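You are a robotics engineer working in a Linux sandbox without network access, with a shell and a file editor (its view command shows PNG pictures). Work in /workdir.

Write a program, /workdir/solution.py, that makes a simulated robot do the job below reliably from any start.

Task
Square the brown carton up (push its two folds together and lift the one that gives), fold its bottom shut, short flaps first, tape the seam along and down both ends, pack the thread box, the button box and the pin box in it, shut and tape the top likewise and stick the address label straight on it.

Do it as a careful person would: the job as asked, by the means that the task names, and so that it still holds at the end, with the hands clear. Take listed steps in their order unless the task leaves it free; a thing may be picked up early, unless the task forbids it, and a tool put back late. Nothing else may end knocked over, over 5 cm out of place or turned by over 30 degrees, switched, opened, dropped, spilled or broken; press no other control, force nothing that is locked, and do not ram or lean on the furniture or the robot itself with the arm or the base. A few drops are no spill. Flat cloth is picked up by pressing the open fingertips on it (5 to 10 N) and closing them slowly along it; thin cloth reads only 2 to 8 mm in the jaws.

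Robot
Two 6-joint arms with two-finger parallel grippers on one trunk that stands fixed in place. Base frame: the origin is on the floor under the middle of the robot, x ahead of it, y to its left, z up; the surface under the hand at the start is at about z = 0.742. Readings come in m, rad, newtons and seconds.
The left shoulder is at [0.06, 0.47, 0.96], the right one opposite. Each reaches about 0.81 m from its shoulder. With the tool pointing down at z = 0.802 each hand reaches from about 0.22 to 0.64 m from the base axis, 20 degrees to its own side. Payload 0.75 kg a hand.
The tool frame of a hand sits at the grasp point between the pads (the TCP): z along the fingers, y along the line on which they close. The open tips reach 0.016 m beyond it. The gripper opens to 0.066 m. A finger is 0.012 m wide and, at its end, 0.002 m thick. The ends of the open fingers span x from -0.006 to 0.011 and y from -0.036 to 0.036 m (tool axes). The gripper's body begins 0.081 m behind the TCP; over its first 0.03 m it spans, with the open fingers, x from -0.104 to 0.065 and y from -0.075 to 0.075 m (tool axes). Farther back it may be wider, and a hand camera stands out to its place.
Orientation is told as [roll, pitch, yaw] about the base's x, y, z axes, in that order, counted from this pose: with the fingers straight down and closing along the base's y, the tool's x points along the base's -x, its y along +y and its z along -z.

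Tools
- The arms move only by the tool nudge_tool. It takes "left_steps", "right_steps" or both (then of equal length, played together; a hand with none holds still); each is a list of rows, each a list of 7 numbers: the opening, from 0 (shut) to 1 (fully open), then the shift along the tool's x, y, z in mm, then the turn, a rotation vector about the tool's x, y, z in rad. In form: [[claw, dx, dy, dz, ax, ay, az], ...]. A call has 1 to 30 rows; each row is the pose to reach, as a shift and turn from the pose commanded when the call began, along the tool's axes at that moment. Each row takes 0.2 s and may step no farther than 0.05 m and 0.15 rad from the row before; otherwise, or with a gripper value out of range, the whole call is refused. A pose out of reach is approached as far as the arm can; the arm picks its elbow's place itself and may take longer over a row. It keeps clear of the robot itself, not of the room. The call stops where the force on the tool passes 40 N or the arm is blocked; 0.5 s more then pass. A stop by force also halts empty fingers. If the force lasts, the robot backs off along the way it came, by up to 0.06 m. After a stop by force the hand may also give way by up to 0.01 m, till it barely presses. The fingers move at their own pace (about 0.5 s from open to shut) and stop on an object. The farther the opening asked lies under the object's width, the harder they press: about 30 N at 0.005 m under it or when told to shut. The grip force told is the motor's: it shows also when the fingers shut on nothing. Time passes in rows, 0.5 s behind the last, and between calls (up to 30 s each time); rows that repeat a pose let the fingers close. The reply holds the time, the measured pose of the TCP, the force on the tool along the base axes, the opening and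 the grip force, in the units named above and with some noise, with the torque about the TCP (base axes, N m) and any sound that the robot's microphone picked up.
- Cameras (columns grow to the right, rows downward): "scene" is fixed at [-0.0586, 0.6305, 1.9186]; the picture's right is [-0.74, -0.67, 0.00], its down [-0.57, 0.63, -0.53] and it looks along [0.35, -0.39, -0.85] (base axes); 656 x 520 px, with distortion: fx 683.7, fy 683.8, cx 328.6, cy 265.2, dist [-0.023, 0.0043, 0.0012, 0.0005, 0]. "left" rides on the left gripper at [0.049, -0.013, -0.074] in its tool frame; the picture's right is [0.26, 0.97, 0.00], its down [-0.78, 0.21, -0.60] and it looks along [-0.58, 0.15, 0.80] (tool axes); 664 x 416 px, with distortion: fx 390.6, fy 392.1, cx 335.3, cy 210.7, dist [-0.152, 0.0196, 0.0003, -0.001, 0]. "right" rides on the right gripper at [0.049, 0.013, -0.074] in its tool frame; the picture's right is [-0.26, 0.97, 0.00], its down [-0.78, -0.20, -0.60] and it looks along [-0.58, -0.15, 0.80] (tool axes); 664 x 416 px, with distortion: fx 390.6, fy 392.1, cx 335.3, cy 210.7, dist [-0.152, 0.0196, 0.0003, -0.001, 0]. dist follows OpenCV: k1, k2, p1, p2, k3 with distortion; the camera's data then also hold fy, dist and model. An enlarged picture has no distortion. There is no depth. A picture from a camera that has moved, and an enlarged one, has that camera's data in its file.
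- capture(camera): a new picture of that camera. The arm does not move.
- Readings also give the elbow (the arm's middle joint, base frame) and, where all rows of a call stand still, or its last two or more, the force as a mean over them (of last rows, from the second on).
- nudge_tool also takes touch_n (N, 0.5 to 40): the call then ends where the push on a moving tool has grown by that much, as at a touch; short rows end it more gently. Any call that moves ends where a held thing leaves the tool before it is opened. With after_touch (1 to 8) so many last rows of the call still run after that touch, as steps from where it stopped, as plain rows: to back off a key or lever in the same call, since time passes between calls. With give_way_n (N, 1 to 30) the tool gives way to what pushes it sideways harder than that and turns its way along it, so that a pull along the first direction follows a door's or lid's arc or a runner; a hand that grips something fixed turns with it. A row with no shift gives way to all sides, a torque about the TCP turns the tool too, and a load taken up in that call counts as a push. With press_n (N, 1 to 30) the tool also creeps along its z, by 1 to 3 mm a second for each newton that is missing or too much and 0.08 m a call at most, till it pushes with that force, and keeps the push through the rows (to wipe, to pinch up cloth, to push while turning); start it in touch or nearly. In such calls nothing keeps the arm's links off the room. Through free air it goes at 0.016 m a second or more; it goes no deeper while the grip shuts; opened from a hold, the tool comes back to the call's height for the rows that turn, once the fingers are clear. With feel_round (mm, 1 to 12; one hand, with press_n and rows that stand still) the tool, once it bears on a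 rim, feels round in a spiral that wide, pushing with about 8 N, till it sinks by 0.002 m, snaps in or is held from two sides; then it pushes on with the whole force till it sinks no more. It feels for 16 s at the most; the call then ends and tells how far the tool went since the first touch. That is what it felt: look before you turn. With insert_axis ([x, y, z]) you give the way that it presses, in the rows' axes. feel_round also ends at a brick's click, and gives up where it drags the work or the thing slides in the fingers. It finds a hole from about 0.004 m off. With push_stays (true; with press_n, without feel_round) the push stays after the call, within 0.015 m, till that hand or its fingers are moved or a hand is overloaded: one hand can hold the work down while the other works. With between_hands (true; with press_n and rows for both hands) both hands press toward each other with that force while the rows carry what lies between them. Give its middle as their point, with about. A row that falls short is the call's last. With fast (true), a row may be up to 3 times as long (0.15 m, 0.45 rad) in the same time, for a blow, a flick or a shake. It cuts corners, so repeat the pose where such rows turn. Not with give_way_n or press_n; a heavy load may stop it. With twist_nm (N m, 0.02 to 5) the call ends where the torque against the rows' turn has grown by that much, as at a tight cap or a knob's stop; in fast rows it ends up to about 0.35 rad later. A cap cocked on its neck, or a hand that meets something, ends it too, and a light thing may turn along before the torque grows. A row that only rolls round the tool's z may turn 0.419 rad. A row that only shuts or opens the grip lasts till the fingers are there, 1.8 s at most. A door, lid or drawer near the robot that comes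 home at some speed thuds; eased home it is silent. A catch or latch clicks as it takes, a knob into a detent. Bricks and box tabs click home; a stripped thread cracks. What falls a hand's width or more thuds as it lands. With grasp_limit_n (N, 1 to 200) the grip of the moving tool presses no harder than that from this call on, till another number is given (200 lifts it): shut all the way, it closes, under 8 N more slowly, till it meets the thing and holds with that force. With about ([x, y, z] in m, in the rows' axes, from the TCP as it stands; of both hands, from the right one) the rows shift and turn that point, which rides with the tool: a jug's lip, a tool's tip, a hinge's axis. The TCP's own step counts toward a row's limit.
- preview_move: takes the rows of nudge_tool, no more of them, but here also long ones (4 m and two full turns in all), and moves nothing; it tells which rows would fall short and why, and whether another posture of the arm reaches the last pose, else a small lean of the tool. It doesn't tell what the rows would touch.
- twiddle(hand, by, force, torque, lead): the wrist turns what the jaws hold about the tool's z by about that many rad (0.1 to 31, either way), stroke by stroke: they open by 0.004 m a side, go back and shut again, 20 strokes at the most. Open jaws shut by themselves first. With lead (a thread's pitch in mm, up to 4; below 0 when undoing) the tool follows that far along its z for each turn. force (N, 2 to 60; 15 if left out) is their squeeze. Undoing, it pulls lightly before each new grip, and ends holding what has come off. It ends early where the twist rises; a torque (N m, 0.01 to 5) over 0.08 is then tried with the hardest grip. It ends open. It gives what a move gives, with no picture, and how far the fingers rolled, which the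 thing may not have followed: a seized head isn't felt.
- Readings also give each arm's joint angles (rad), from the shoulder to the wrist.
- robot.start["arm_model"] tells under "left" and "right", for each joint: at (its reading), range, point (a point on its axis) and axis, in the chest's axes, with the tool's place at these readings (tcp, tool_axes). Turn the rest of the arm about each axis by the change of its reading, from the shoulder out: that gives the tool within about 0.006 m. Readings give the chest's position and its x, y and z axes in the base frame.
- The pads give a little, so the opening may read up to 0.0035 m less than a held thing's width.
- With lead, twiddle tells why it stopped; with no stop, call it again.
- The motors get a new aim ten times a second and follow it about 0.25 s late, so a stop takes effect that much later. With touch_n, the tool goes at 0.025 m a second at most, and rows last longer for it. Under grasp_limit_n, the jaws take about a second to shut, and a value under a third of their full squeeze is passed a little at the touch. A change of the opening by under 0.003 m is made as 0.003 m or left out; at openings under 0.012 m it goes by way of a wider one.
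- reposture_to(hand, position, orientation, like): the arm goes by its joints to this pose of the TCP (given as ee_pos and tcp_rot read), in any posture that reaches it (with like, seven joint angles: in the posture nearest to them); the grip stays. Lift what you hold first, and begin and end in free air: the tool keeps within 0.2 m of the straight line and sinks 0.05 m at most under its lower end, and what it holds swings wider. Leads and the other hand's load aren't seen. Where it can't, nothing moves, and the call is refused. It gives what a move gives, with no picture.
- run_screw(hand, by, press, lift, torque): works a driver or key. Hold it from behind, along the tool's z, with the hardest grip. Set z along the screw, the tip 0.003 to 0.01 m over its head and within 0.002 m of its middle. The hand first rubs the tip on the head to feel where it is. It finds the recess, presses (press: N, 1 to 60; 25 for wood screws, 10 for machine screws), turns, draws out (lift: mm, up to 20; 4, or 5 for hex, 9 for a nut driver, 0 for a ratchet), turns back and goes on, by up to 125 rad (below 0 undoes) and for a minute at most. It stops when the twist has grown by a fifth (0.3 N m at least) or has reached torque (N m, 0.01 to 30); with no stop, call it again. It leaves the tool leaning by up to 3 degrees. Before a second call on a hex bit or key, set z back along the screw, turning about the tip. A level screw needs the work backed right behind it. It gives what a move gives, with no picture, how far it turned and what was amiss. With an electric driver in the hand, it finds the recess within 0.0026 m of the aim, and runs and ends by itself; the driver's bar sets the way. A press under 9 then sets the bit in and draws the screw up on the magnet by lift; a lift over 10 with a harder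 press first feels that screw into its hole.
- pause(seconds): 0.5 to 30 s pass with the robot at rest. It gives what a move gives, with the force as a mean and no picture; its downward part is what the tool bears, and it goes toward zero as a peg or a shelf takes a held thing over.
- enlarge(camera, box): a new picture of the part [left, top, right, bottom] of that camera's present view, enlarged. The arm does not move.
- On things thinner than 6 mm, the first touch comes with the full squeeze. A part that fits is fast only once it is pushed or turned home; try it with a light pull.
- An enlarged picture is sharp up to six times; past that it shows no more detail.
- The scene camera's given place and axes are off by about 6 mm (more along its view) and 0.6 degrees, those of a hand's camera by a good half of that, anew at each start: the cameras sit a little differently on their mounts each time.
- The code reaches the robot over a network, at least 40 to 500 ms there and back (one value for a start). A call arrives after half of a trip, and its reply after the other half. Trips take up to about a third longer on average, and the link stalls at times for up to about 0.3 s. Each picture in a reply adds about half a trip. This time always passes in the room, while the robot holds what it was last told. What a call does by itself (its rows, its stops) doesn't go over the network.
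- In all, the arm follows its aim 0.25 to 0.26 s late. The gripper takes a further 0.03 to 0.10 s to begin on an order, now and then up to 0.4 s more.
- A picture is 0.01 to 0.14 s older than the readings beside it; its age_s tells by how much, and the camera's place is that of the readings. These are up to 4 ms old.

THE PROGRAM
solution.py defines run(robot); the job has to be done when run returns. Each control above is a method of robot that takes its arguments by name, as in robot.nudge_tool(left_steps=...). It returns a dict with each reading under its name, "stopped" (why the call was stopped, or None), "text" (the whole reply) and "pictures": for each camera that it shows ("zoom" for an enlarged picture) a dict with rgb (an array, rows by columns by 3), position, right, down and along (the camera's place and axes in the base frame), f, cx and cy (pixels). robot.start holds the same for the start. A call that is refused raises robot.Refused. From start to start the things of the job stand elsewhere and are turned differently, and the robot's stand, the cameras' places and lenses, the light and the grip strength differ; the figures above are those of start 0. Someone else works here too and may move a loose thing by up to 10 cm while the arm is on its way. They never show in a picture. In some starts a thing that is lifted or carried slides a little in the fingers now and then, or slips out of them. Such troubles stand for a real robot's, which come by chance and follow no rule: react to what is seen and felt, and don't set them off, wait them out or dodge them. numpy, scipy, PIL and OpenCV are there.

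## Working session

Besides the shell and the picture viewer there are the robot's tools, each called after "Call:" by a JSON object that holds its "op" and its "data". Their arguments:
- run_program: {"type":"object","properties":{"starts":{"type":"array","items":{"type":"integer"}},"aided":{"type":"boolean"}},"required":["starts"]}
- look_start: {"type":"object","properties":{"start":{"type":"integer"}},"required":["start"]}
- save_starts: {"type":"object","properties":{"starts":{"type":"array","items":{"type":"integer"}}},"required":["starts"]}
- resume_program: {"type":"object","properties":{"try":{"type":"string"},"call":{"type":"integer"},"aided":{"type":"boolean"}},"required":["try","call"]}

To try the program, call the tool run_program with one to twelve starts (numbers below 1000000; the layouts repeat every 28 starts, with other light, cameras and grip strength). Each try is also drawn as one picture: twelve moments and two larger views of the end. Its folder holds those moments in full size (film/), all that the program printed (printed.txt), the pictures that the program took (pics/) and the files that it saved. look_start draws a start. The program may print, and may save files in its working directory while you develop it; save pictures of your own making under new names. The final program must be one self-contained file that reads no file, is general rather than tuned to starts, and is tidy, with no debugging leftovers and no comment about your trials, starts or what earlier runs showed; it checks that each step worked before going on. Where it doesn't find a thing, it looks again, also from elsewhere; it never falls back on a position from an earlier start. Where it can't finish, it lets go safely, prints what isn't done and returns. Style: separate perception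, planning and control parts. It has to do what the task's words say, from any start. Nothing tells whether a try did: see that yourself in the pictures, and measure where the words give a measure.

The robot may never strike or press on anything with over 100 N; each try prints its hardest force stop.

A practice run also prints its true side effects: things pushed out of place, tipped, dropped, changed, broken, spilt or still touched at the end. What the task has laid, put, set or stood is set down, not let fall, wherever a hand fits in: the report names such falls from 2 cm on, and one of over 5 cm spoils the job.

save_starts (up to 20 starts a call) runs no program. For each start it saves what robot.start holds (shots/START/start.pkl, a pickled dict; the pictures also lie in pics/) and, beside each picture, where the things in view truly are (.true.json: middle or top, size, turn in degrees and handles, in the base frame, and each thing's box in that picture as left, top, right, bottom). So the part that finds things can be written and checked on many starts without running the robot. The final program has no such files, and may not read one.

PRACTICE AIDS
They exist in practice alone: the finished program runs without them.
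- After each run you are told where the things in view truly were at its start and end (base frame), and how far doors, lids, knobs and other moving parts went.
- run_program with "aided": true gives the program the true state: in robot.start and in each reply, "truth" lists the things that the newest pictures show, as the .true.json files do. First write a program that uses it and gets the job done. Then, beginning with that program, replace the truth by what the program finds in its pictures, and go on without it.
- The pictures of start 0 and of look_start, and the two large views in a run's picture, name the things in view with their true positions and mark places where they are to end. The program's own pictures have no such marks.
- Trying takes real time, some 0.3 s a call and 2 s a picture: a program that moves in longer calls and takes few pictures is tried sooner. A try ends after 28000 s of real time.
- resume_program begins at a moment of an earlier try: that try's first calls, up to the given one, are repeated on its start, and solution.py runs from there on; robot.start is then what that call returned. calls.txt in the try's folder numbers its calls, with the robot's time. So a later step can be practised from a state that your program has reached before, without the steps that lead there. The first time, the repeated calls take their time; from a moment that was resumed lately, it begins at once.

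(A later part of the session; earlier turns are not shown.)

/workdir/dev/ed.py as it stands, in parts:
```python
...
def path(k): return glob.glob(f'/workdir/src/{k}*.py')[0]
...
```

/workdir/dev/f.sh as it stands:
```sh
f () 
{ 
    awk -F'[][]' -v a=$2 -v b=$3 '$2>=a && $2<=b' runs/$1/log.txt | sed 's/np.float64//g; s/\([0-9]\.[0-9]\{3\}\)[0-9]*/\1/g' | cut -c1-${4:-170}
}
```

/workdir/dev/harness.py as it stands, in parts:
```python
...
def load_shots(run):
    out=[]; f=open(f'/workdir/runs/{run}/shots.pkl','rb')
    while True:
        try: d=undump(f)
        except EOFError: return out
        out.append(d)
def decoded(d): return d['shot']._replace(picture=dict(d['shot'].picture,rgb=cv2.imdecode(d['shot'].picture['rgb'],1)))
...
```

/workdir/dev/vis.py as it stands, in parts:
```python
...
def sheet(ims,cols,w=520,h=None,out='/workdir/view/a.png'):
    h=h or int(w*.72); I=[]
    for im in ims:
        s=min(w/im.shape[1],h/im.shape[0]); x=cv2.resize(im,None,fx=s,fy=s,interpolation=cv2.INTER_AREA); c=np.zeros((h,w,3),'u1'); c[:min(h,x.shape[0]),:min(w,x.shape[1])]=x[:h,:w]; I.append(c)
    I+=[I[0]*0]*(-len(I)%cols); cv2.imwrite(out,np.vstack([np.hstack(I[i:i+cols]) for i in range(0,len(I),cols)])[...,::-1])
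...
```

View /workdir/runs/097_start18/film.png

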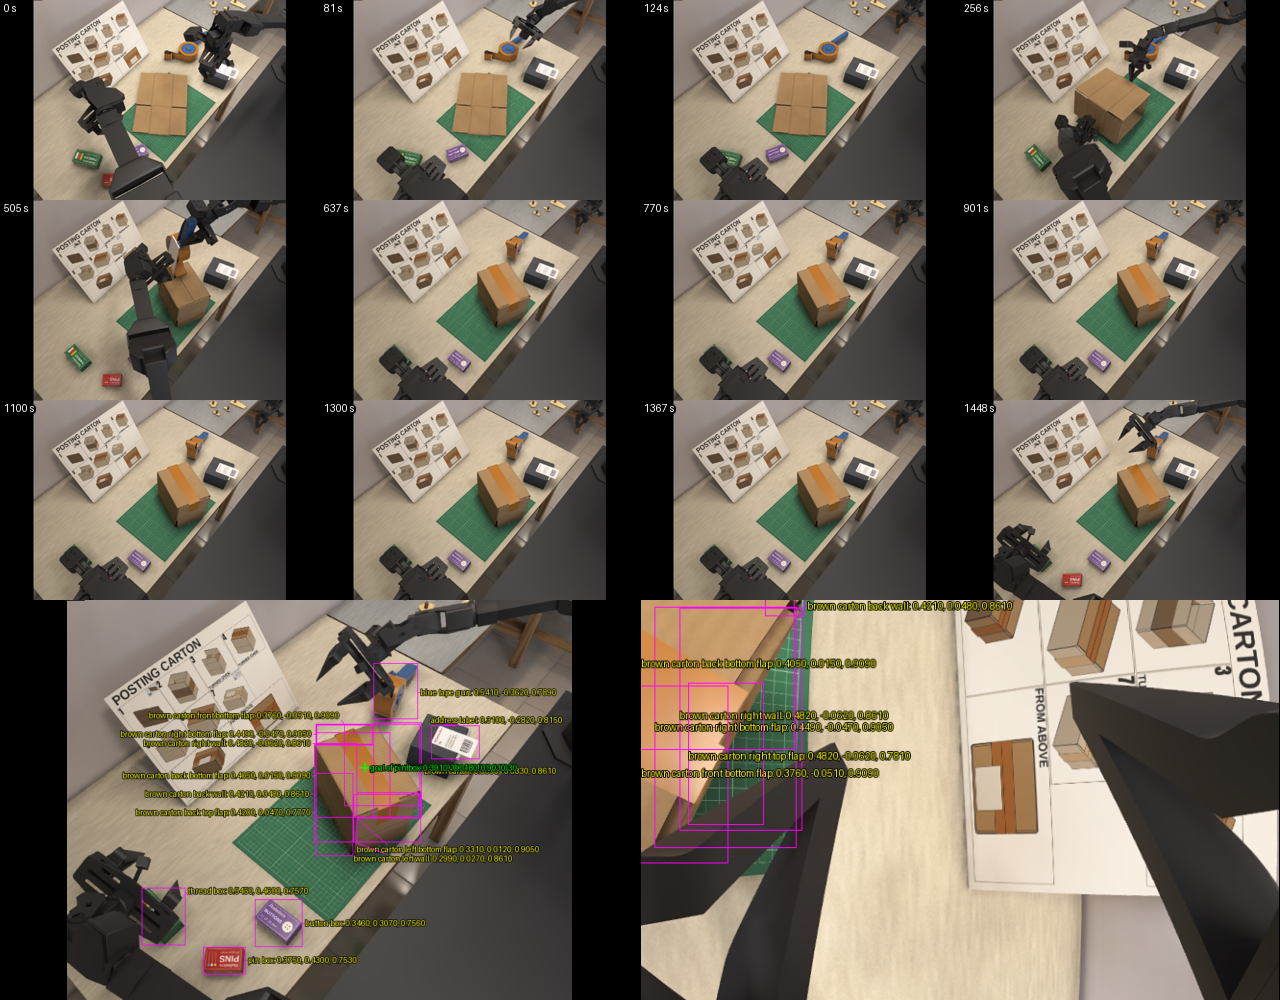

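```bash
cd /workdir && for d in runs/097_start* runs/094_start*; do echo -n "$(basename $d): "; grep 'roll (-0.1, 0.065\|roll (-0.114.*44' $d/log.txt | sed 's/np.float64//g' | sed 's/.*at \(\[[^]]*\]\).* g \([0-9.]*\).*/\1 \2/' | tr '\n' ' '; echo; done; cat src/50_planning.py | sed -n 1,201p
```

```text
097_start0: [-109.    3.  -27.] 22.4 [-101.    2.  -31.] 23.1 [-94.   1.  67.] 22.7 [-94.  -2. -21.] 23.1 [-98.   3.  67.] 22.4 
097_start1: [-97.   2. -31.] 23.5 [-96.   2.  67.] 22.5 [-101.   -1.  -32.] 23.0 [-98.   3.  67.] 22.8 
097_start10: [-99.  -0.   6.] 23.1 [-86.   2. -15.] 24.9 [-94.   1.  67.] 22.8 [-98.   1. -15.] 23.7 [-85.  -1. -13.] 25.2 [-97.   3.  68.] 22.8 
097_start12: [-113.    0.  -11.] 22.0 [-87.   3. -18.] 23.6 [-95.   3.  66.] 22.4 [-99.   1. -29.] 23.2 [-94.   1.  65.] 22.8 [-103.    1.  -36.] 22.8 [-96.   3.  67.] 22.8 
097_start13: [-72.   1.   2.] 25.8 [-95.   3.  69.] 22.7 [-106.   -1.  -42.] 22.9 [-108.    2.   62.] 23.0 [-79. -13.  -2.] 25.8 [-99.   0.  64.] 22.2 [-81.  -7. -16.] 25.8 [-95.   2.  69.] 22.1 
097_start15: [-114.    2.  -10.] 21.6 [-103.    0.    2.] 22.7 [-98.   0. -23.] 22.9 [-95.   3.  70.] 22.4 [-113.   -3.  -44.] 22.2 [-106.   -5.  -41.] 22.9 [-110.    3.   63.] 22.7 
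097_start16: [-115.    0.  -12.] 21.7 [-110.    1.   -6.] 22.0 [-95.   3. -30.] 23.6 [-98.   2.  65.] 22.6 [-109.   -4.   -6.] 21.8 [-98.  -3. -24.] 22.8 [-99.   2.  67.] 22.3 
097_start18: [-99.   1. -30.] 22.9 [-94.   2.  67.] 22.2 
097_start21: [-97.  -2. -28.] 22.9 [-94.  -1.  67.] 22.4 [-110.    3.  -30.] 22.1 [-100.    1.  -33.] 23.2 [-93.   2.  68.] 22.4 
097_start24: [-99.   1. -27.] 24.2 [-94.   0.  66.] 23.8 [-113.   -1.  -10.] 22.0 [-96.  -6. -25.] 24.0 [-99.   2.  65.] 22.9 
097_start25: [-106.    1.  -40.] 22.5 [-95.   1.  63.] 22.3 [-106.   -0.  -33.] 22.1 [-97.   3.  68.] 22.1 
097_start7: [-115.   -1.  -11.] 21.6 [-114.   -0.  -11.] 21.8 [-112.    1.  -31.] 22.1 [-99.   1. -34.] 23.1 [-95.  -2.  66.] 22.9 [-115.   -1.  -12.] 21.6 [-102.   -3.  -37.] 22.9 [-94.  -0.  66.] 22.9 
094_start17: [-110.   -2.   -6.] 21.6 [-108.   -2.   -3.] 21.9 [-95.  -0. -27.] 23.1 [-98.   1.  66.] 23.1 [-115.    1.  -35.] 21.9 [-102.   -3.  -38.] 23.1 [-98.   1.  65.] 22.2 
094_start18: [-115.    0.  -11.] 21.8 [-112.    1.   -8.] 22.2 [-96.   2. -32.] 23.3 [-93.   2.  68.] 22.6 [-108.   -2.  -37.] 22.6 [-96.   0.  66.] 21.8 
094_start19: [-104.    4.  -37.] 22.9 [-93.   3.  68.] 22.8 [-100.   -4.  -39.] 23.6 [-98.   2.  65.] 22.6 
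094_start20: [-112.   -1.   -6.] 21.7 [-110.   -0.   -5.] 21.9 [-95.   0. -25.] 23.5 [-97.   0.  67.] 22.6 [-97.  -3. -29.] 23.5 [-94.  -0.  67.] 22.4 
094_start22: [-114.    0.   -9.] 21.8 [-96.   2. -29.] 23.6 [-93.   1.  68.] 22.8 [-105.   -3.   -4.] 22.6 [-100.   -4.  -26.] 22.8 [-95.   2.  68.] 22.4 
094_start23: [-101.    2.  -34.] 22.9 [-95.   2.  66.] 22.9 [-98.   1. -31.] 23.4 [-94.   1.  67.] 23.0 
094_start25: [-105.    1.   -4.] 22.5 [-106.    1.  -24.] 22.3 [-102.    2.  -28.] 22.5 [-95.   2.  66.] 22.3 [-100.   -2.  -35.] 23.1 [-95.   0.  65.] 23.1 
094_start26: [-99.  -2.   6.] 22.4 [-82.  -1. -15.] 23.1 [-96.   1.  67.] 21.9 [-95.  -3. -25.] 23.3 [-95.   0.  66.] 22.3 [-115.   -0.  -10.] 21.8 [-114.    0.  -10.] 21.6 [-113.   -0.  -10.] 21.8 [-111.   -0.   -8.] 21.9 [-105.   -1.   -2.] 22.8 [-96.   0. -23.] 23.5 [-99.   2.  68.] 22.4 
094_start27: [-104.    4.  -38.] 23.0 [-97.   4.  68.] 23.0 [-104.   -1.  -33.] 22.6 [-94.   1.  67.] 22.6 
094_start4: [-102.   -1.  -36.] 22.8 [-97.  -2.  63.] 22.8 [-99.  -3. -33.] 23.1 [-96.   1.  66.] 22.5 
094_start7: 
094_start8: [-105.    1.  -36.] 22.7 [-95.  -1.  67.] 22.5 [-110.    1.  -37.] 22.1 [-95.  -2.  66.] 22.1 
# ======================================================================================
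# Planning: free ways and places to look from
# ======================================================================================

TABLE = Block(vec(0.7, 0, TABLE_Z - 0.2), vec(0.5, 1.2, 0.2))
STAND = [Block(vec(-0.022, 0, 0.633), vec(0.2, 0.7, 0.2))] + [
    Block(vec(0.06, y, z), half) for y in (-0.47, 0.47)
    for z, half in ((0.91, vec(0.06, 0.06, 0.08)), (0.84, vec(0.1, 0.1, 0.012)))]
CLUTTER = Block(vec(0.7, 0, TABLE_Z), vec(0.5, 0.7, 0.08))


def backdrop(x):
    """Where the leaning poster may be as long as it is only known to stand beyond x."""
    axes = turn(Y, 28)
    return Block(vec(x, 0.1, TABLE_Z) + axes @ vec(0.2, 0, 0.15), vec(0.2, 0.33, 0.17), axes)


def poster_block(poster):
    return Block(poster.point(vec(0.145, 0, -0.045)), vec(0.175, 0.235, 0.055), poster.R)


class Obstacles:
    """Blocks, and the balls of the other arm."""

    def __init__(self, blocks, balls=None):
        self.centres, self.halves, self.axes = (np.array(column) for column in zip(*blocks))
        self.blocks, self.balls = blocks, balls

    def plus(self, blocks):
        return Obstacles(self.blocks + blocks, self.balls)

    def gap(self, centres, radii):
        """The least distance from each set of balls, of shape (..., balls, 3)."""
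        local = centres @ np.hstack(self.axes) - np.einsum("bi,bij->bj", self.centres,
                                                           self.axes).ravel()
        beyond = np.abs(local.reshape(*centres.shape[:-1], -1, 3)) - self.halves
        outside = np.maximum(beyond, 0)
        gaps = (np.sqrt(dot(outside, outside)) + np.minimum(beyond.max(-1), 0)).min(-1)
        gap = (gaps - radii).min(-1)
        if self.balls is not None:
            gap = np.minimum(gap, gap_between((centres, radii), self.balls))
        return np.nan_to_num(gap, nan=-1.0)


def gap_between(a, b):
    squares = (dot(a[0], a[0])[..., None] + dot(b[0], b[0])[..., None, :]
               - 2 * a[0] @ np.swapaxes(b[0], -1, -2))
    return (np.sqrt(np.maximum(squares, 0)) - a[1][:, None] - b[1]).min((-1, -2))


def blocked_share(eyes, targets, balls):
    """The share of the targets that the balls hide from each eye."""
    rays = targets - eyes[..., None, :]
    centres = balls[0] - eyes[..., None, :]
    along = unit(rays) @ np.swapaxes(centres, -1, -2)
    aside = dot(centres, centres)[..., None, :] - along ** 2
    return ((aside < balls[1] ** 2) & (along > 0) & (along < norm(rays)[..., None])).any(-1).mean(-1)


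def around(point, radius):
    return point + radius * np.array([ZERO, X, -X, Y, -Y, 0.6 * Z, 0.5 * (X + Y), 0.5 * (X - Y),
                                      -0.5 * (X + Y), 0.5 * (Y - X)])


def plan_route(hand, goal, obstacles, room=0.025):
    """Goals that take the hand from where it is to the goal, round the obstacles."""
    side, start = hand.side, hand.aimed_q
    end = posture(side, goal.p, goal.R)
    if joint_room(end) < 0:
        raise Trouble(f"the {side} hand cannot reach {goal.p.round(3)}")
    grip = hand.aim.grip if goal.grip is None else goal.grip

    def gaps(q):
        return obstacles.gap(*Chain(side, q).balls(max(grip, hand.aim.grip), hand.cargo))

    at_start, at_end = gaps(np.array([start, end])) - 0.002

    def free(a, b):
        q = np.linspace(a, b, int(joint_distance(a, b) / 0.012) + 2)
        need = np.minimum(at_start + 0.15 * joint_distance(q, start),
                          at_end + 0.15 * joint_distance(q, end))
        if hand.upright is not None and (Chain(side, q).R @ hand.upright)[:, 2].min() < -0.25:
            return False
        return (gaps(q) >= np.minimum(need, room)).all()

    corners = [start, end] if free(start, end) else search_way(start, end, free)
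    if corners is None:
        raise Trouble(f"the {side} hand finds no free way to {goal.p.round(3)}")
    q = np.vstack([np.linspace(a, b, int(max(joint_distance(a, b) / 0.03,
                                             np.abs(a - b).max() / 0.12)) + 2)[1:]
                   for a, b in zip(corners, corners[1:])])
    chain = Chain(side, q)
    return [Goal(p, R, grip, ZERO) for p, R in zip(chain.p, chain.R)]


def search_way(start, end, free):
    """Grows a tree from either end until they meet, then cuts the corners of the way."""
    random = np.random.default_rng(0)
    low, high = JOINT_LOW + 0.08, JOINT_HIGH - 0.06
    low[2], low[4] = 0.3, 0.2
    trees = [[[start]], [[end]]]
    for attempt in range(2500):
        mine, theirs = trees[attempt % 2], trees[1 - attempt % 2]
        q = start + (end - start) * random.random()
        q = np.clip(q + random.normal(size=6) * (0.06 + attempt / 4000) / JOINT_WEIGHT, low, high)
        branch = mine[joint_distance(np.array([b[-1] for b in mine]), q).argmin()]
        q = branch[-1] + (q - branch[-1]) * min(1, 0.12 / joint_distance(q, branch[-1]))
        if not free(branch[-1], q):
            continue
        mine.append(branch + [q])
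        facing = theirs[joint_distance(np.array([b[-1] for b in theirs]), q).argmin()]
        if free(q, facing[-1]):
            way = (mine[-1] + facing[::-1])[::-1 if attempt % 2 else 1]
            break
    else:
        return None
    for attempt in range(40):
        i, j = np.sort(random.integers(0, len(way) - 1, 2))
        a = way[i] + (way[i + 1] - way[i]) * random.random() * (attempt % 2)
        b = way[j + 1] + (way[j] - way[j + 1]) * random.random() * (attempt % 2)
        if i < j and free(a, b):
            way = way[:i + 1] + [a, b] * (attempt % 2) + way[j + 1:]
    return way


def easy(q):
    """Whether postures are well within the joints' limits and away from a straight wrist."""
    return (joint_room(q) > 0.12) & (q[..., 2] > 0.4) & (q[..., 4] > 0.3)


def camera_postures(hand, targets, directions, distances, obstacles, random):
    """Free postures in which the hand's camera sees a target over the fingertips."""
    x = unit(np.cross(directions, random.normal(size=directions.shape)))
    camera = np.stack([x, np.cross(directions, x), directions], -1) @ turn(X, -5)
    R = camera @ CAMERA_AXES[hand.side].T
    eyes = targets - distances[:, None] * directions
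    q = posture(hand.side, eyes - R @ CAMERA_PLACE[hand.side], R)
    usable = np.flatnonzero(easy(q))
    if len(usable):
        usable = usable[obstacles.gap(*Chain(hand.side, q[usable]).balls(1.0, hand.cargo)) > 0.03]
    if not len(usable):
        raise Trouble(f"the {hand.side} camera has no place to look from")
    return q[usable], eyes[usable], usable


def posture_goal(side, q, grip=None):
    chain = Chain(side, q)
    return Goal(chain.p, chain.R, grip)


def plan_look(hand, targets, direction, distance, obstacles, scene_eye):
    """A goal from which the hand's camera sees the targets, roughly along a direction."""
    random = np.random.default_rng(0)
    directions = unit(unit(direction) + random.normal(size=(1500, 3)) * 0.3)
    factors = random.uniform(0.8, 1.4, len(directions))
    q, eyes, used = camera_postures(hand, targets.mean(0), directions, distance * factors,
                                    obstacles, random)
    cost = (joint_distance(q, hand.aimed_q) + 1.2 * norm(directions[used] - unit(direction))
            + 0.7 * np.abs(factors[used] - 1) + blocked_share(eyes, targets, obstacles.balls)
            + 0.6 * blocked_share(scene_eye, targets, Chain(hand.side, q).silhouette(1.0)))
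    return posture_goal(hand.side, q[cost.argmin()], 1.0 if hand.cargo is None else None)


def plan_rest(hand, targets, obstacles, scene_eye):
    """A goal to the side of the work from which the arm hides little of the targets."""
    sign = 1 if hand.side == LEFT else -1
    poses = [(SHOULDER[hand.side] + out * bearing(sign * angle) + up * Z, aimed(sign * angle, tilt))
             for angle in (0, 15, 30, 45, 60) for out, up, tilt in ((0.24, 0.04, 10), (0.33, 0.1, 30))]
    q = posture(hand.side, *map(np.array, zip(*poses)))
    chain = Chain(hand.side, q)
    cost = (blocked_share(scene_eye, targets, chain.silhouette(1.0)) + 0.02 * np.abs(q[:, 0])
            + 9 * ~easy(q) + 9 * (obstacles.gap(*chain.balls(1.0, hand.cargo)) < 0.03))
    return posture_goal(hand.side, q[cost.argmin()])


def plan_calibration(hand, mat, obstacles, count, seed):
    """Goals from which the camera sees the mat in postures that tell the arm's errors apart."""
    random = np.random.default_rng(seed)
    directions = unit(random.normal(size=(1200, 3)) * vec(0.45, 0.45, 0) - Z)
    targets = mat.p + random.normal(size=directions.shape) * vec(0.02, 0.03, 0)
    q = camera_postures(hand, targets, directions, random.uniform(0.27, 0.4, len(targets)),
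                        obstacles, random)[0]
    chain = Chain(hand.side, q)
    levers = np.stack([chain.torques(mat.p, force) for force in LEVEL], 1)
    turns = np.stack([chain.torques(mat.p + a, b) - chain.torques(mat.p, b)
                      for a, b in ((X, Y), (Y, Z), (Z, X))], 1)
    mount = np.concatenate([chain.R, np.zeros_like(chain.R)], 1)
    shift = np.broadcast_to(np.eye(6)[:, [0, 1, 3]], mount.shape)
    slopes = np.concatenate([np.concatenate([levers, 0.2 * turns], 1), 0.2 * mount, shift], 2)
    gains = np.swapaxes(slopes, 1, 2) @ slopes
    known, chosen = 1e-3 * np.eye(12), []
    for _ in range(count):
        merit = np.linalg.slogdet(known + gains)[1]
        merit[chosen] = -np.inf
        chosen.append(merit.argmax())
        known = known + gains[chosen[-1]]
    goals, here = [], hand.aimed_q
    while chosen:
        here = q[chosen.pop(joint_distance(q[chosen], here).argmin())]
        goals.append(posture_goal(hand.side, here, 1.0))
    return goals
```

```bash
cd /workdir && . dev/f.sh; f 097_start7 495 525 200; echo; f 097_start13 245 262 200; echo; f 097_start15 400 425; echo; f 097_start21 655 683; grep -h 'label\b' runs/097_start*/log.txt | grep -v 'label on' | cut -c1-120
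```

```text
[497] track [ 0.48  -0.048  0.792] -20 [91. 48. 84. 52. 85.] 0.89
[497]    true (array([ 0.481, -0.044,  0.792]), -19.0) Kbf=90 Ktf=51 fbf=90 ftf=52 ltf=87 lw=89 rtf=87 rw=89 ([0.504, 0.024, 0.792], -19.0, 90)
[501] bear [-0.000 -0.002  0.004]
[503] gun 0.68 [ 3.  1. 12.] [-0. -2.  0.]
[504] !! stopped in row 13 (right hand): the force on the tool passed its limit at 40 N (the readings are from after the stop); the commanded pose is now the measured one
[504] STOP stopped in row 13 (right hand): the forc |r [593 -75 977] e[0 0 0] r[0 0 0] F[-10  -5  -4] g22
[505] !! stopped in row 3 (right hand): the force on the tool passed its limit at 40 N (the readings are from after the stop); the commanded pose is now the measured one
[505] STOP stopped in row 3 (right hand): the force |r [594 -74 978] e[0 0 0] r[0 0 0] F[4 3 0] g22
[505] Trying again, as stopped in row 3 (right hand): the force on the tool passed its limit at 40 N (the readings are from after the stop); the commanded pose is now the measured one.
[510] !! stopped in row 3 (right hand): the force on the tool passed its limit at 40 N (the readings are from after the stop); the commanded pose is now the measured one
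[510] STOP stopped in row 3 (right hand): the force |r [592 -79 976] e[0 0 0] r[0 0 0] F[-16 -10  -8] g22
[511] !! stopped in row 3 (right hand): the force on the tool passed its limit at 40 N (the readings are from after the stop); the commanded pose is now the measured one
[511] STOP stopped in row 3 (right hand): the force |r [591 -82 972] e[0 0 0] r[0 0 0] F[ 2  0 -1] g22
[513] !! stopped in row 8 (right hand): the force on the tool passed its limit at 40 N (the readings are from after the stop); the commanded pose is now the measured one
[513] STOP stopped in row 8 (right hand): the force |r [ 638 -154  955] e[0 0 0] r[0 0 0] F[-7 -4 -5] g22
[513] Trying again, as stopped in row 8 (right hand): the force on the tool passed its limit at 40 N (the readings are from after the stop); the commanded pose is now the measured one.
[518] !! stopped in row 2 (right hand): the force on the tool passed its limit at 40 N (the readings are from after the stop); the commanded pose is now the measured one
[518] STOP stopped in row 2 (right hand): the force |r [ 634 -147  956] e[0 0 0] r[0 0 0] F[-15  -8  -7] g22
[519] !! stopped in row 3 (right hand): the force on the tool passed its limit at 40 N (the readings are from after the stop); the commanded pose is now the measured one
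[519] STOP stopped in row 3 (right hand): the force |r [ 631 -150  951] e[0 0 0] r[0 0 0] F[-9 -5 -4] g22

[249] track [ 0.391 -0.021  0.861] -27 [91. -0. 88.  0. 84.] 0.79
[249]    true (array([ 0.389, -0.02 ,  0.861]), -27.0) lbf=87 lw=91 rbf=90 rw=91 ([0.358, -0.085, 0.861], -27.0, 90)
[253] lag [2, 2]
[254] lag [1, 2]
[255] lag [2, 14]
[256] lag [4, 13]
[257] lag [2, 32]
[258] Trying again, as a hand was held up.

[400] recognise pin box [0.382 0.452 0.753] 59 [0.92]
[410] !! stopped in row 7 (left hand): the held thing left the tool; the commanded pose is now the measured one
[410] STOP stopped in row 7 (left hand): the held t |l [454 393 865] e[0 0 0] r[0 0 0] F[ 2 -1  0] g25
[410] Trying again, as stopped in row 7 (left hand): the held thing left the tool; the commanded pose is now the measured one.
[411] STOP the pin box has slipped out of the finge |l [456 394 867] e[2 1 2] r[0 0 0] F[ 3  0 -5] g5
[422] track [0.411 0.03  0.792] -98 [93. -1.  0.  1. -1.] 0.7
[422]    true (array([0.406, 0.03 , 0.792]), -98.0) Kbf=90 lbf=90 lw=87 rbf=90 rw=87 ([0.478, 0.023, 0.792], -98.0, 90)
[424] in carton pin box 0.0

[662] bear [0.003  0.000 0.004]
[664] !! right hand out of reach, approached as far as the arm can: row 23 (row 23: the arm would meet the other arm; short by 0.006 m and 0.017 rad)
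[664] STOP a hand could not follow its path |r [422 -11 891] e[1 0 2] r[0 0 0] F[ 4 12 -7] g10
[664] Trying again, as a hand could not follow its path.
[676] track [ 0.489 -0.088  0.792] -31 [90. 82. 89. 81. 91.] 0.81
[676]    true (array([ 0.493, -0.092,  0.792]), -32.0) Kbf=90 Ktf=90 fbf=90 ftf=90 lbf=90 ltf=90 lw=89 rtf=90 rw=89 ([0.53, -0.03, 0.792], -32.0, 90)
[682] track [ 0.49  -0.089  0.792] -31 [90. 78. 89. 85. 92.] 0.77
[682]    true (array([ 0.493, -0.092,  0.792]), -32.0) Ktf=90 ([0.53, -0.03, 0.792], -32.0, 90)
[682] label on 0.972 [0.008 0.031 0.002] -0.636
[682] CKPT 11 t=1507 real=1368 cpu=66
[65] recognise label feeder [ 0.342 -0.244  0.816] 0 [0.81]
[558] recognise label feeder [ 0.342 -0.244  0.816] 0 [0.85]
[571] label 0.88538283 [ 0.0013 -0.002  -0.001 ] [-0.   0.   0.4]
[64] recognise label feeder [ 0.346 -0.202  0.816] -13 [0.57]
[528] recognise label feeder [ 0.346 -0.201  0.816] -13 [0.8]
[540] label 0.5779496 [-0.0014 -0.0014  0.0005] [-0.   0.   0.5]
[68] recognise label feeder [ 0.309 -0.234  0.816] 1 [0.73]
[591] recognise label feeder [ 0.309 -0.234  0.816] 2 [0.88]
[603] label 0.4272936 [-0.0025 -0.004  -0.0004] [-0.   0.1 -2.3]
[634] TROUBLE 11 the label does not lie straight on the carton ['<lambda>:87', 'stick_label:144']
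[66] recognise label feeder [ 0.308 -0.329  0.816] 2 [0.85]
[586] recognise label feeder [ 0.308 -0.329  0.816] 3 [0.89]
[598] label 0.8293295 [ 0.0009 -0.0026 -0.0001] [-0.   0.   0.5]
[68] recognise label feeder [ 0.339 -0.191  0.816] -28 [0.63]
[749] recognise label feeder [ 0.339 -0.191  0.816] -27 [0.71]
[762] label 0.98123586 [-0.0038  0.0019  0.0002] [0.  0.  1.2]
[68] recognise label feeder [ 0.36  -0.324  0.816] -8 [0.76]
[612] recognise label feeder [ 0.36  -0.323  0.816] -7 [0.74]
[624] label 0.90313923 [-0.0002 -0.002   0.0011] [ 0.   0.  -0.1]
[70] recognise label feeder [ 0.35  -0.191  0.816] -6 [0.75]
[539] recognise label feeder [ 0.35  -0.191  0.816] -5 [0.87]
[554] label 0.895842 [-0.0069  0.0012 -0.0009] [-0.   0.   0.4]
[66] recognise label feeder [ 0.313 -0.283  0.816] 12 [0.86]
[106] recognise label feeder [ 0.407 -0.267  0.816] 15 [0.69]
[638] recognise label feeder [ 0.407 -0.268  0.816] 15 [0.77]
[651] label 0.8612875 [-0.003  -0.0007  0.0026] [0.  0.  0.3]
[61] recognise label feeder [ 0.413 -0.248  0.816] 4 [0.67]
[540] recognise label feeder [ 0.413 -0.248  0.816] 4 [0.76]
[552] label 0.9046438 [-0.0027 -0.0012  0.    ] [0.  0.  0.2]
[587] TROUBLE 11 the label does not lie straight on the carton ['<lambda>:87', 'stick_label:144']
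[72] recognise label feeder [ 0.362 -0.319  0.816] 16 [0.75]
[593] recognise label feeder [ 0.362 -0.319  0.816] 16 [0.76]
[606] label 0.8810808 [-0.001  -0.0017  0.0007] [ 0.   0.  -0.2]
[61] recognise label feeder [ 0.452 -0.256  0.816] 21 [0.69]
[621] recognise label feeder [ 0.452 -0.256  0.816] 22 [0.77]
[636] label 0.8852723 [-0.0009 -0.0004  0.0002] [-0.   0.   0.2]
```

```bash
cd /workdir && cat dev/vis.py; python3 - <<'EOF'
import sys; sys.path.insert(0,'/workdir/dev')
from harness import *
from vis import sheet
ims=[]
for run in ('097_start10','097_start24','097_start0'):
    S=load_shots(run)
    for d in S[-2:]:
        print(run,d['n'],d['shot'].camera); ims.append(decoded(d).picture['rgb'])
sheet(ims,2,w=600)
EOF
sed -n 1,140p src/30_vision.py
```

```text
import sys; sys.path.insert(0,'/workdir/dev')
import build,pickle,json,time,glob,os; build.load()
from sol import *
np.set_printoptions(precision=4,suppress=True,linewidth=200)
def draw(view,things,others=(),hid=True):
    im=view.rgb.clip(0,255).astype('u1').copy()
    if hid: im[view.hidden>.5]=im[view.hidden>.5]//2+np.array([0,0,40],'u1')
    for t in things:
        o=Outline(t,view,[x for x in others if x is not t])
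        for p,f in zip(o.pixels,o.free): cv2.circle(im,(int(p[0]*16),int(p[1]*16)),22,(255,0,255) if f else (0,255,255),-1,cv2.LINE_AA,4)
    return im
def sheet(ims,cols,w=520,h=None,out='/workdir/view/a.png'):
    h=h or int(w*.72); I=[]
    for im in ims:
        s=min(w/im.shape[1],h/im.shape[0]); x=cv2.resize(im,None,fx=s,fy=s,interpolation=cv2.INTER_AREA); c=np.zeros((h,w,3),'u1'); c[:min(h,x.shape[0]),:min(w,x.shape[1])]=x[:h,:w]; I.append(c)
    I+=[I[0]*0]*(-len(I)%cols); cv2.imwrite(out,np.vstack([np.hstack(I[i:i+cols]) for i in range(0,len(I),cols)])[...,::-1])
def rq(r,h): return np.delete(r[h+'_joint angles'],2)*(vec(-1,1,1,-1,1,-1) if h=='left' else 1)
def rballs(r):
    b=[Chain(h,rq(r,h)).silhouette(r[h+'_grip_width']/JAW) for h in SIDES]; return np.vstack([x[0] for x in b]),np.concatenate([x[1] for x in b])
097_start10 631 left
097_start10 634 scene
097_start24 584 left
097_start24 587 scene
097_start0 601 left
097_start0 603 scene
# ======================================================================================
# Perception: pictures, and the fitting of shapes to them
# ======================================================================================

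class View:
    """A picture with the place of its camera, and the colour of each pixel by name.

    Colours are judged against that of the table. Dark pixels near the given balls are taken
    for the robot and count neither for nor against a fit.
    """

    def __init__(self, picture, balls, table_colour=None, pose=None):
        self.position, self.axes = pose or camera_pose(picture)
        self.focal = vec(picture["f"], picture.get("fy", picture["f"]))
        self.centre = vec(picture["cx"], picture["cy"])
        self.lens = picture["dist"] if picture.get("dist") is not None else np.zeros(5)
        self.rgb = cv2.GaussianBlur(picture["rgb"].astype(np.float32), (0, 0), 0.8)
        self.size = np.array(self.rgb.shape[1::-1])
        logs = np.log(self.rgb + 8)
        self.table_colour = self._table_colour(logs) if table_colour is None else table_colour
        red, green, blue = np.moveaxis(logs - self.table_colour.astype(np.float32), -1, 0)
        clipped = self.rgb[..., 0] > 248
        red = np.where(clipped, np.maximum(red, (green - 0.42 * blue) / 0.58), red)
        self.light = (red + green + blue) / 3
        self.warmth = red - blue
        self.hue = green - red + 0.42 * self.warmth
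        self.hidden = self._robot_pixels(*balls)
        self._colours = {}

    def _table_colour(self, logs):
        x, y = np.meshgrid(np.linspace(0.33, 0.6, 40), np.linspace(-0.55, 0.55, 120))
        pixels = self.project(np.stack([x, y, np.full_like(x, TABLE_Z)], -1).reshape(-1, 3))
        pixels = pixels[self.shows(pixels)].astype(int)
        samples = logs[pixels[:, 1], pixels[:, 0]] if len(pixels) > 200 else logs.reshape(-1, 3)
        light = samples.sum(1)
        return np.median(samples[light >= np.percentile(light, 75)], 0)

    def _robot_pixels(self, centres, radii):
        near = np.zeros(self.light.shape, np.uint8)
        depths = self.depth(centres)
        for pixel, depth, radius in zip(self.project(centres), depths, radii):
            if depth > 0.01:
                size = self.focal[0] * (radius + 0.012) / depth
                cv2.circle(near, tuple(int(v) for v in pixel), int(size), 1, -1)
        grey = (self.light < -0.45) & (self.warmth < -0.08) | (self.light < -1.1) & (
            self.warmth < 0.15)
        robot = (near & grey & (np.abs(self.hue) < 0.15) & (self.warmth > -0.5)).astype(np.uint8)
        robot = cv2.morphologyEx(robot, cv2.MORPH_OPEN, np.ones((3, 3), np.uint8))
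        return cv2.dilate(robot, np.ones((5, 5), np.uint8)).astype(np.float32)

    def colour(self, name):
        """How surely each pixel has this colour, from 0 to 1."""
        if name not in self._colours:
            sure = COLOURS[name](self.light, self.warmth, self.hue)
            self._colours[name] = sure.astype(np.float32)
        return self._colours[name]

    def depth(self, points):
        return (points - self.position) @ self.axes[:, 2]

    def project(self, points, pose=None):
        position, axes = pose or (self.position, self.axes)
        local = (points - position) @ axes
        depth = np.maximum(local[..., 2], 0.002)
        x, y = local[..., 0] / depth, local[..., 1] / depth
        k1, k2, p1, p2, _ = self.lens
        r = np.minimum(x * x + y * y, 2.0)
        scale = 1 + k1 * r + k2 * r * r
        return np.stack([x * scale + 2 * p1 * x * y + p2 * (r + 2 * x * x),
                         y * scale + 2 * p2 * x * y + p1 * (r + 2 * y * y)],
                        -1) * self.focal + self.centre

    def shows(self, pixels):
        return ((pixels > 2) & (pixels < self.size - 3)).all(-1)

    def read(self, image, pixels, outside=0.0):
        """Values of an image at a two-dimensional array of pixel positions."""
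        if pixels.size == 0:
            return np.zeros(pixels.shape[:-1] + image.shape[2:], np.float32)
        return cv2.remap(image, np.clip(pixels, -9, 9000).astype(np.float32), None,
                         cv2.INTER_LINEAR, borderMode=cv2.BORDER_CONSTANT, borderValue=outside)

    def clear(self, pixels):
        return self.read(self.hidden, pixels, 1.0) < 0.1


def camera_pose(picture):
    return (np.array(picture["position"], float),
            axes_from(np.array(picture["along"], float), np.array(picture["down"], float)))


def untinted(hue, width=0.1):
    return ramp(np.abs(hue), width + 0.1, width)


COLOURS = {
    "card": lambda light, warmth, hue: (ramp(warmth, 0.15, 0.27) * ramp(warmth, 1.05, 0.8)
                                        * untinted(hue)),
    "tape": lambda light, warmth, hue: ramp(warmth, 0.55, 0.75) * untinted(hue, 0.17),
    "red": lambda light, warmth, hue: ramp(hue, -0.08, -0.2) * ramp(warmth, -0.05, 0.1),
    "purple": lambda light, warmth, hue: ramp(hue, -0.08, -0.2) * ramp(warmth, 0.05, -0.1),
    "green": lambda light, warmth, hue: ramp(hue, 0.08, 0.2),
    "blue": lambda light, warmth, hue: ramp(warmth, -0.42, -0.58) * untinted(hue, 0.15),
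    "white": lambda light, warmth, hue: (ramp(warmth, 0.03, -0.1) * ramp(light, -0.6, -0.35)
                                         * untinted(hue)),
    "dark": lambda light, warmth, hue: (ramp(light, -0.45, -0.75) * ramp(warmth, 0.1, -0.05)
                                        * ramp(warmth, -0.6, -0.45) * untinted(hue)),
}


class Solid(NamedTuple):
    """A convex prism: a counter-clockwise polygon between two heights."""
    polygon: np.ndarray
    low: float
    high: float
    colour: str


def slab(x, y, z, colour):
    return Solid(np.array([(x[0], y[0]), (x[1], y[0]), (x[1], y[1]), (x[0], y[1])]), *z, colour)


def disc(centre, radius, z, colour, corners=24):
    angles = np.arange(corners) * 2 * np.pi / corners
    radius *= 2 / (1 + np.cos(np.pi / corners))
    return Solid(centre + radius * np.c_[np.cos(angles), np.sin(angles)], *z, colour)


class Shape:
    """Solids with points along their edges; links maps joint angles to the solids' frames."""

    def __init__(self, solids, spacing=0.008, links=None):
        self.solids, self.links = solids, links
        self.colours = np.array([solid.colour for solid in solids])
        faces = max(len(solid.polygon) for solid in solids) + 2
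        self.normals = np.zeros((len(solids), faces, 3))
        self.offsets = np.ones((len(solids), faces))
        rows = []
        for index, solid in enumerate(solids):
            low = np.c_[solid.polygon, np.full(len(solid.polygon), solid.low)]
```

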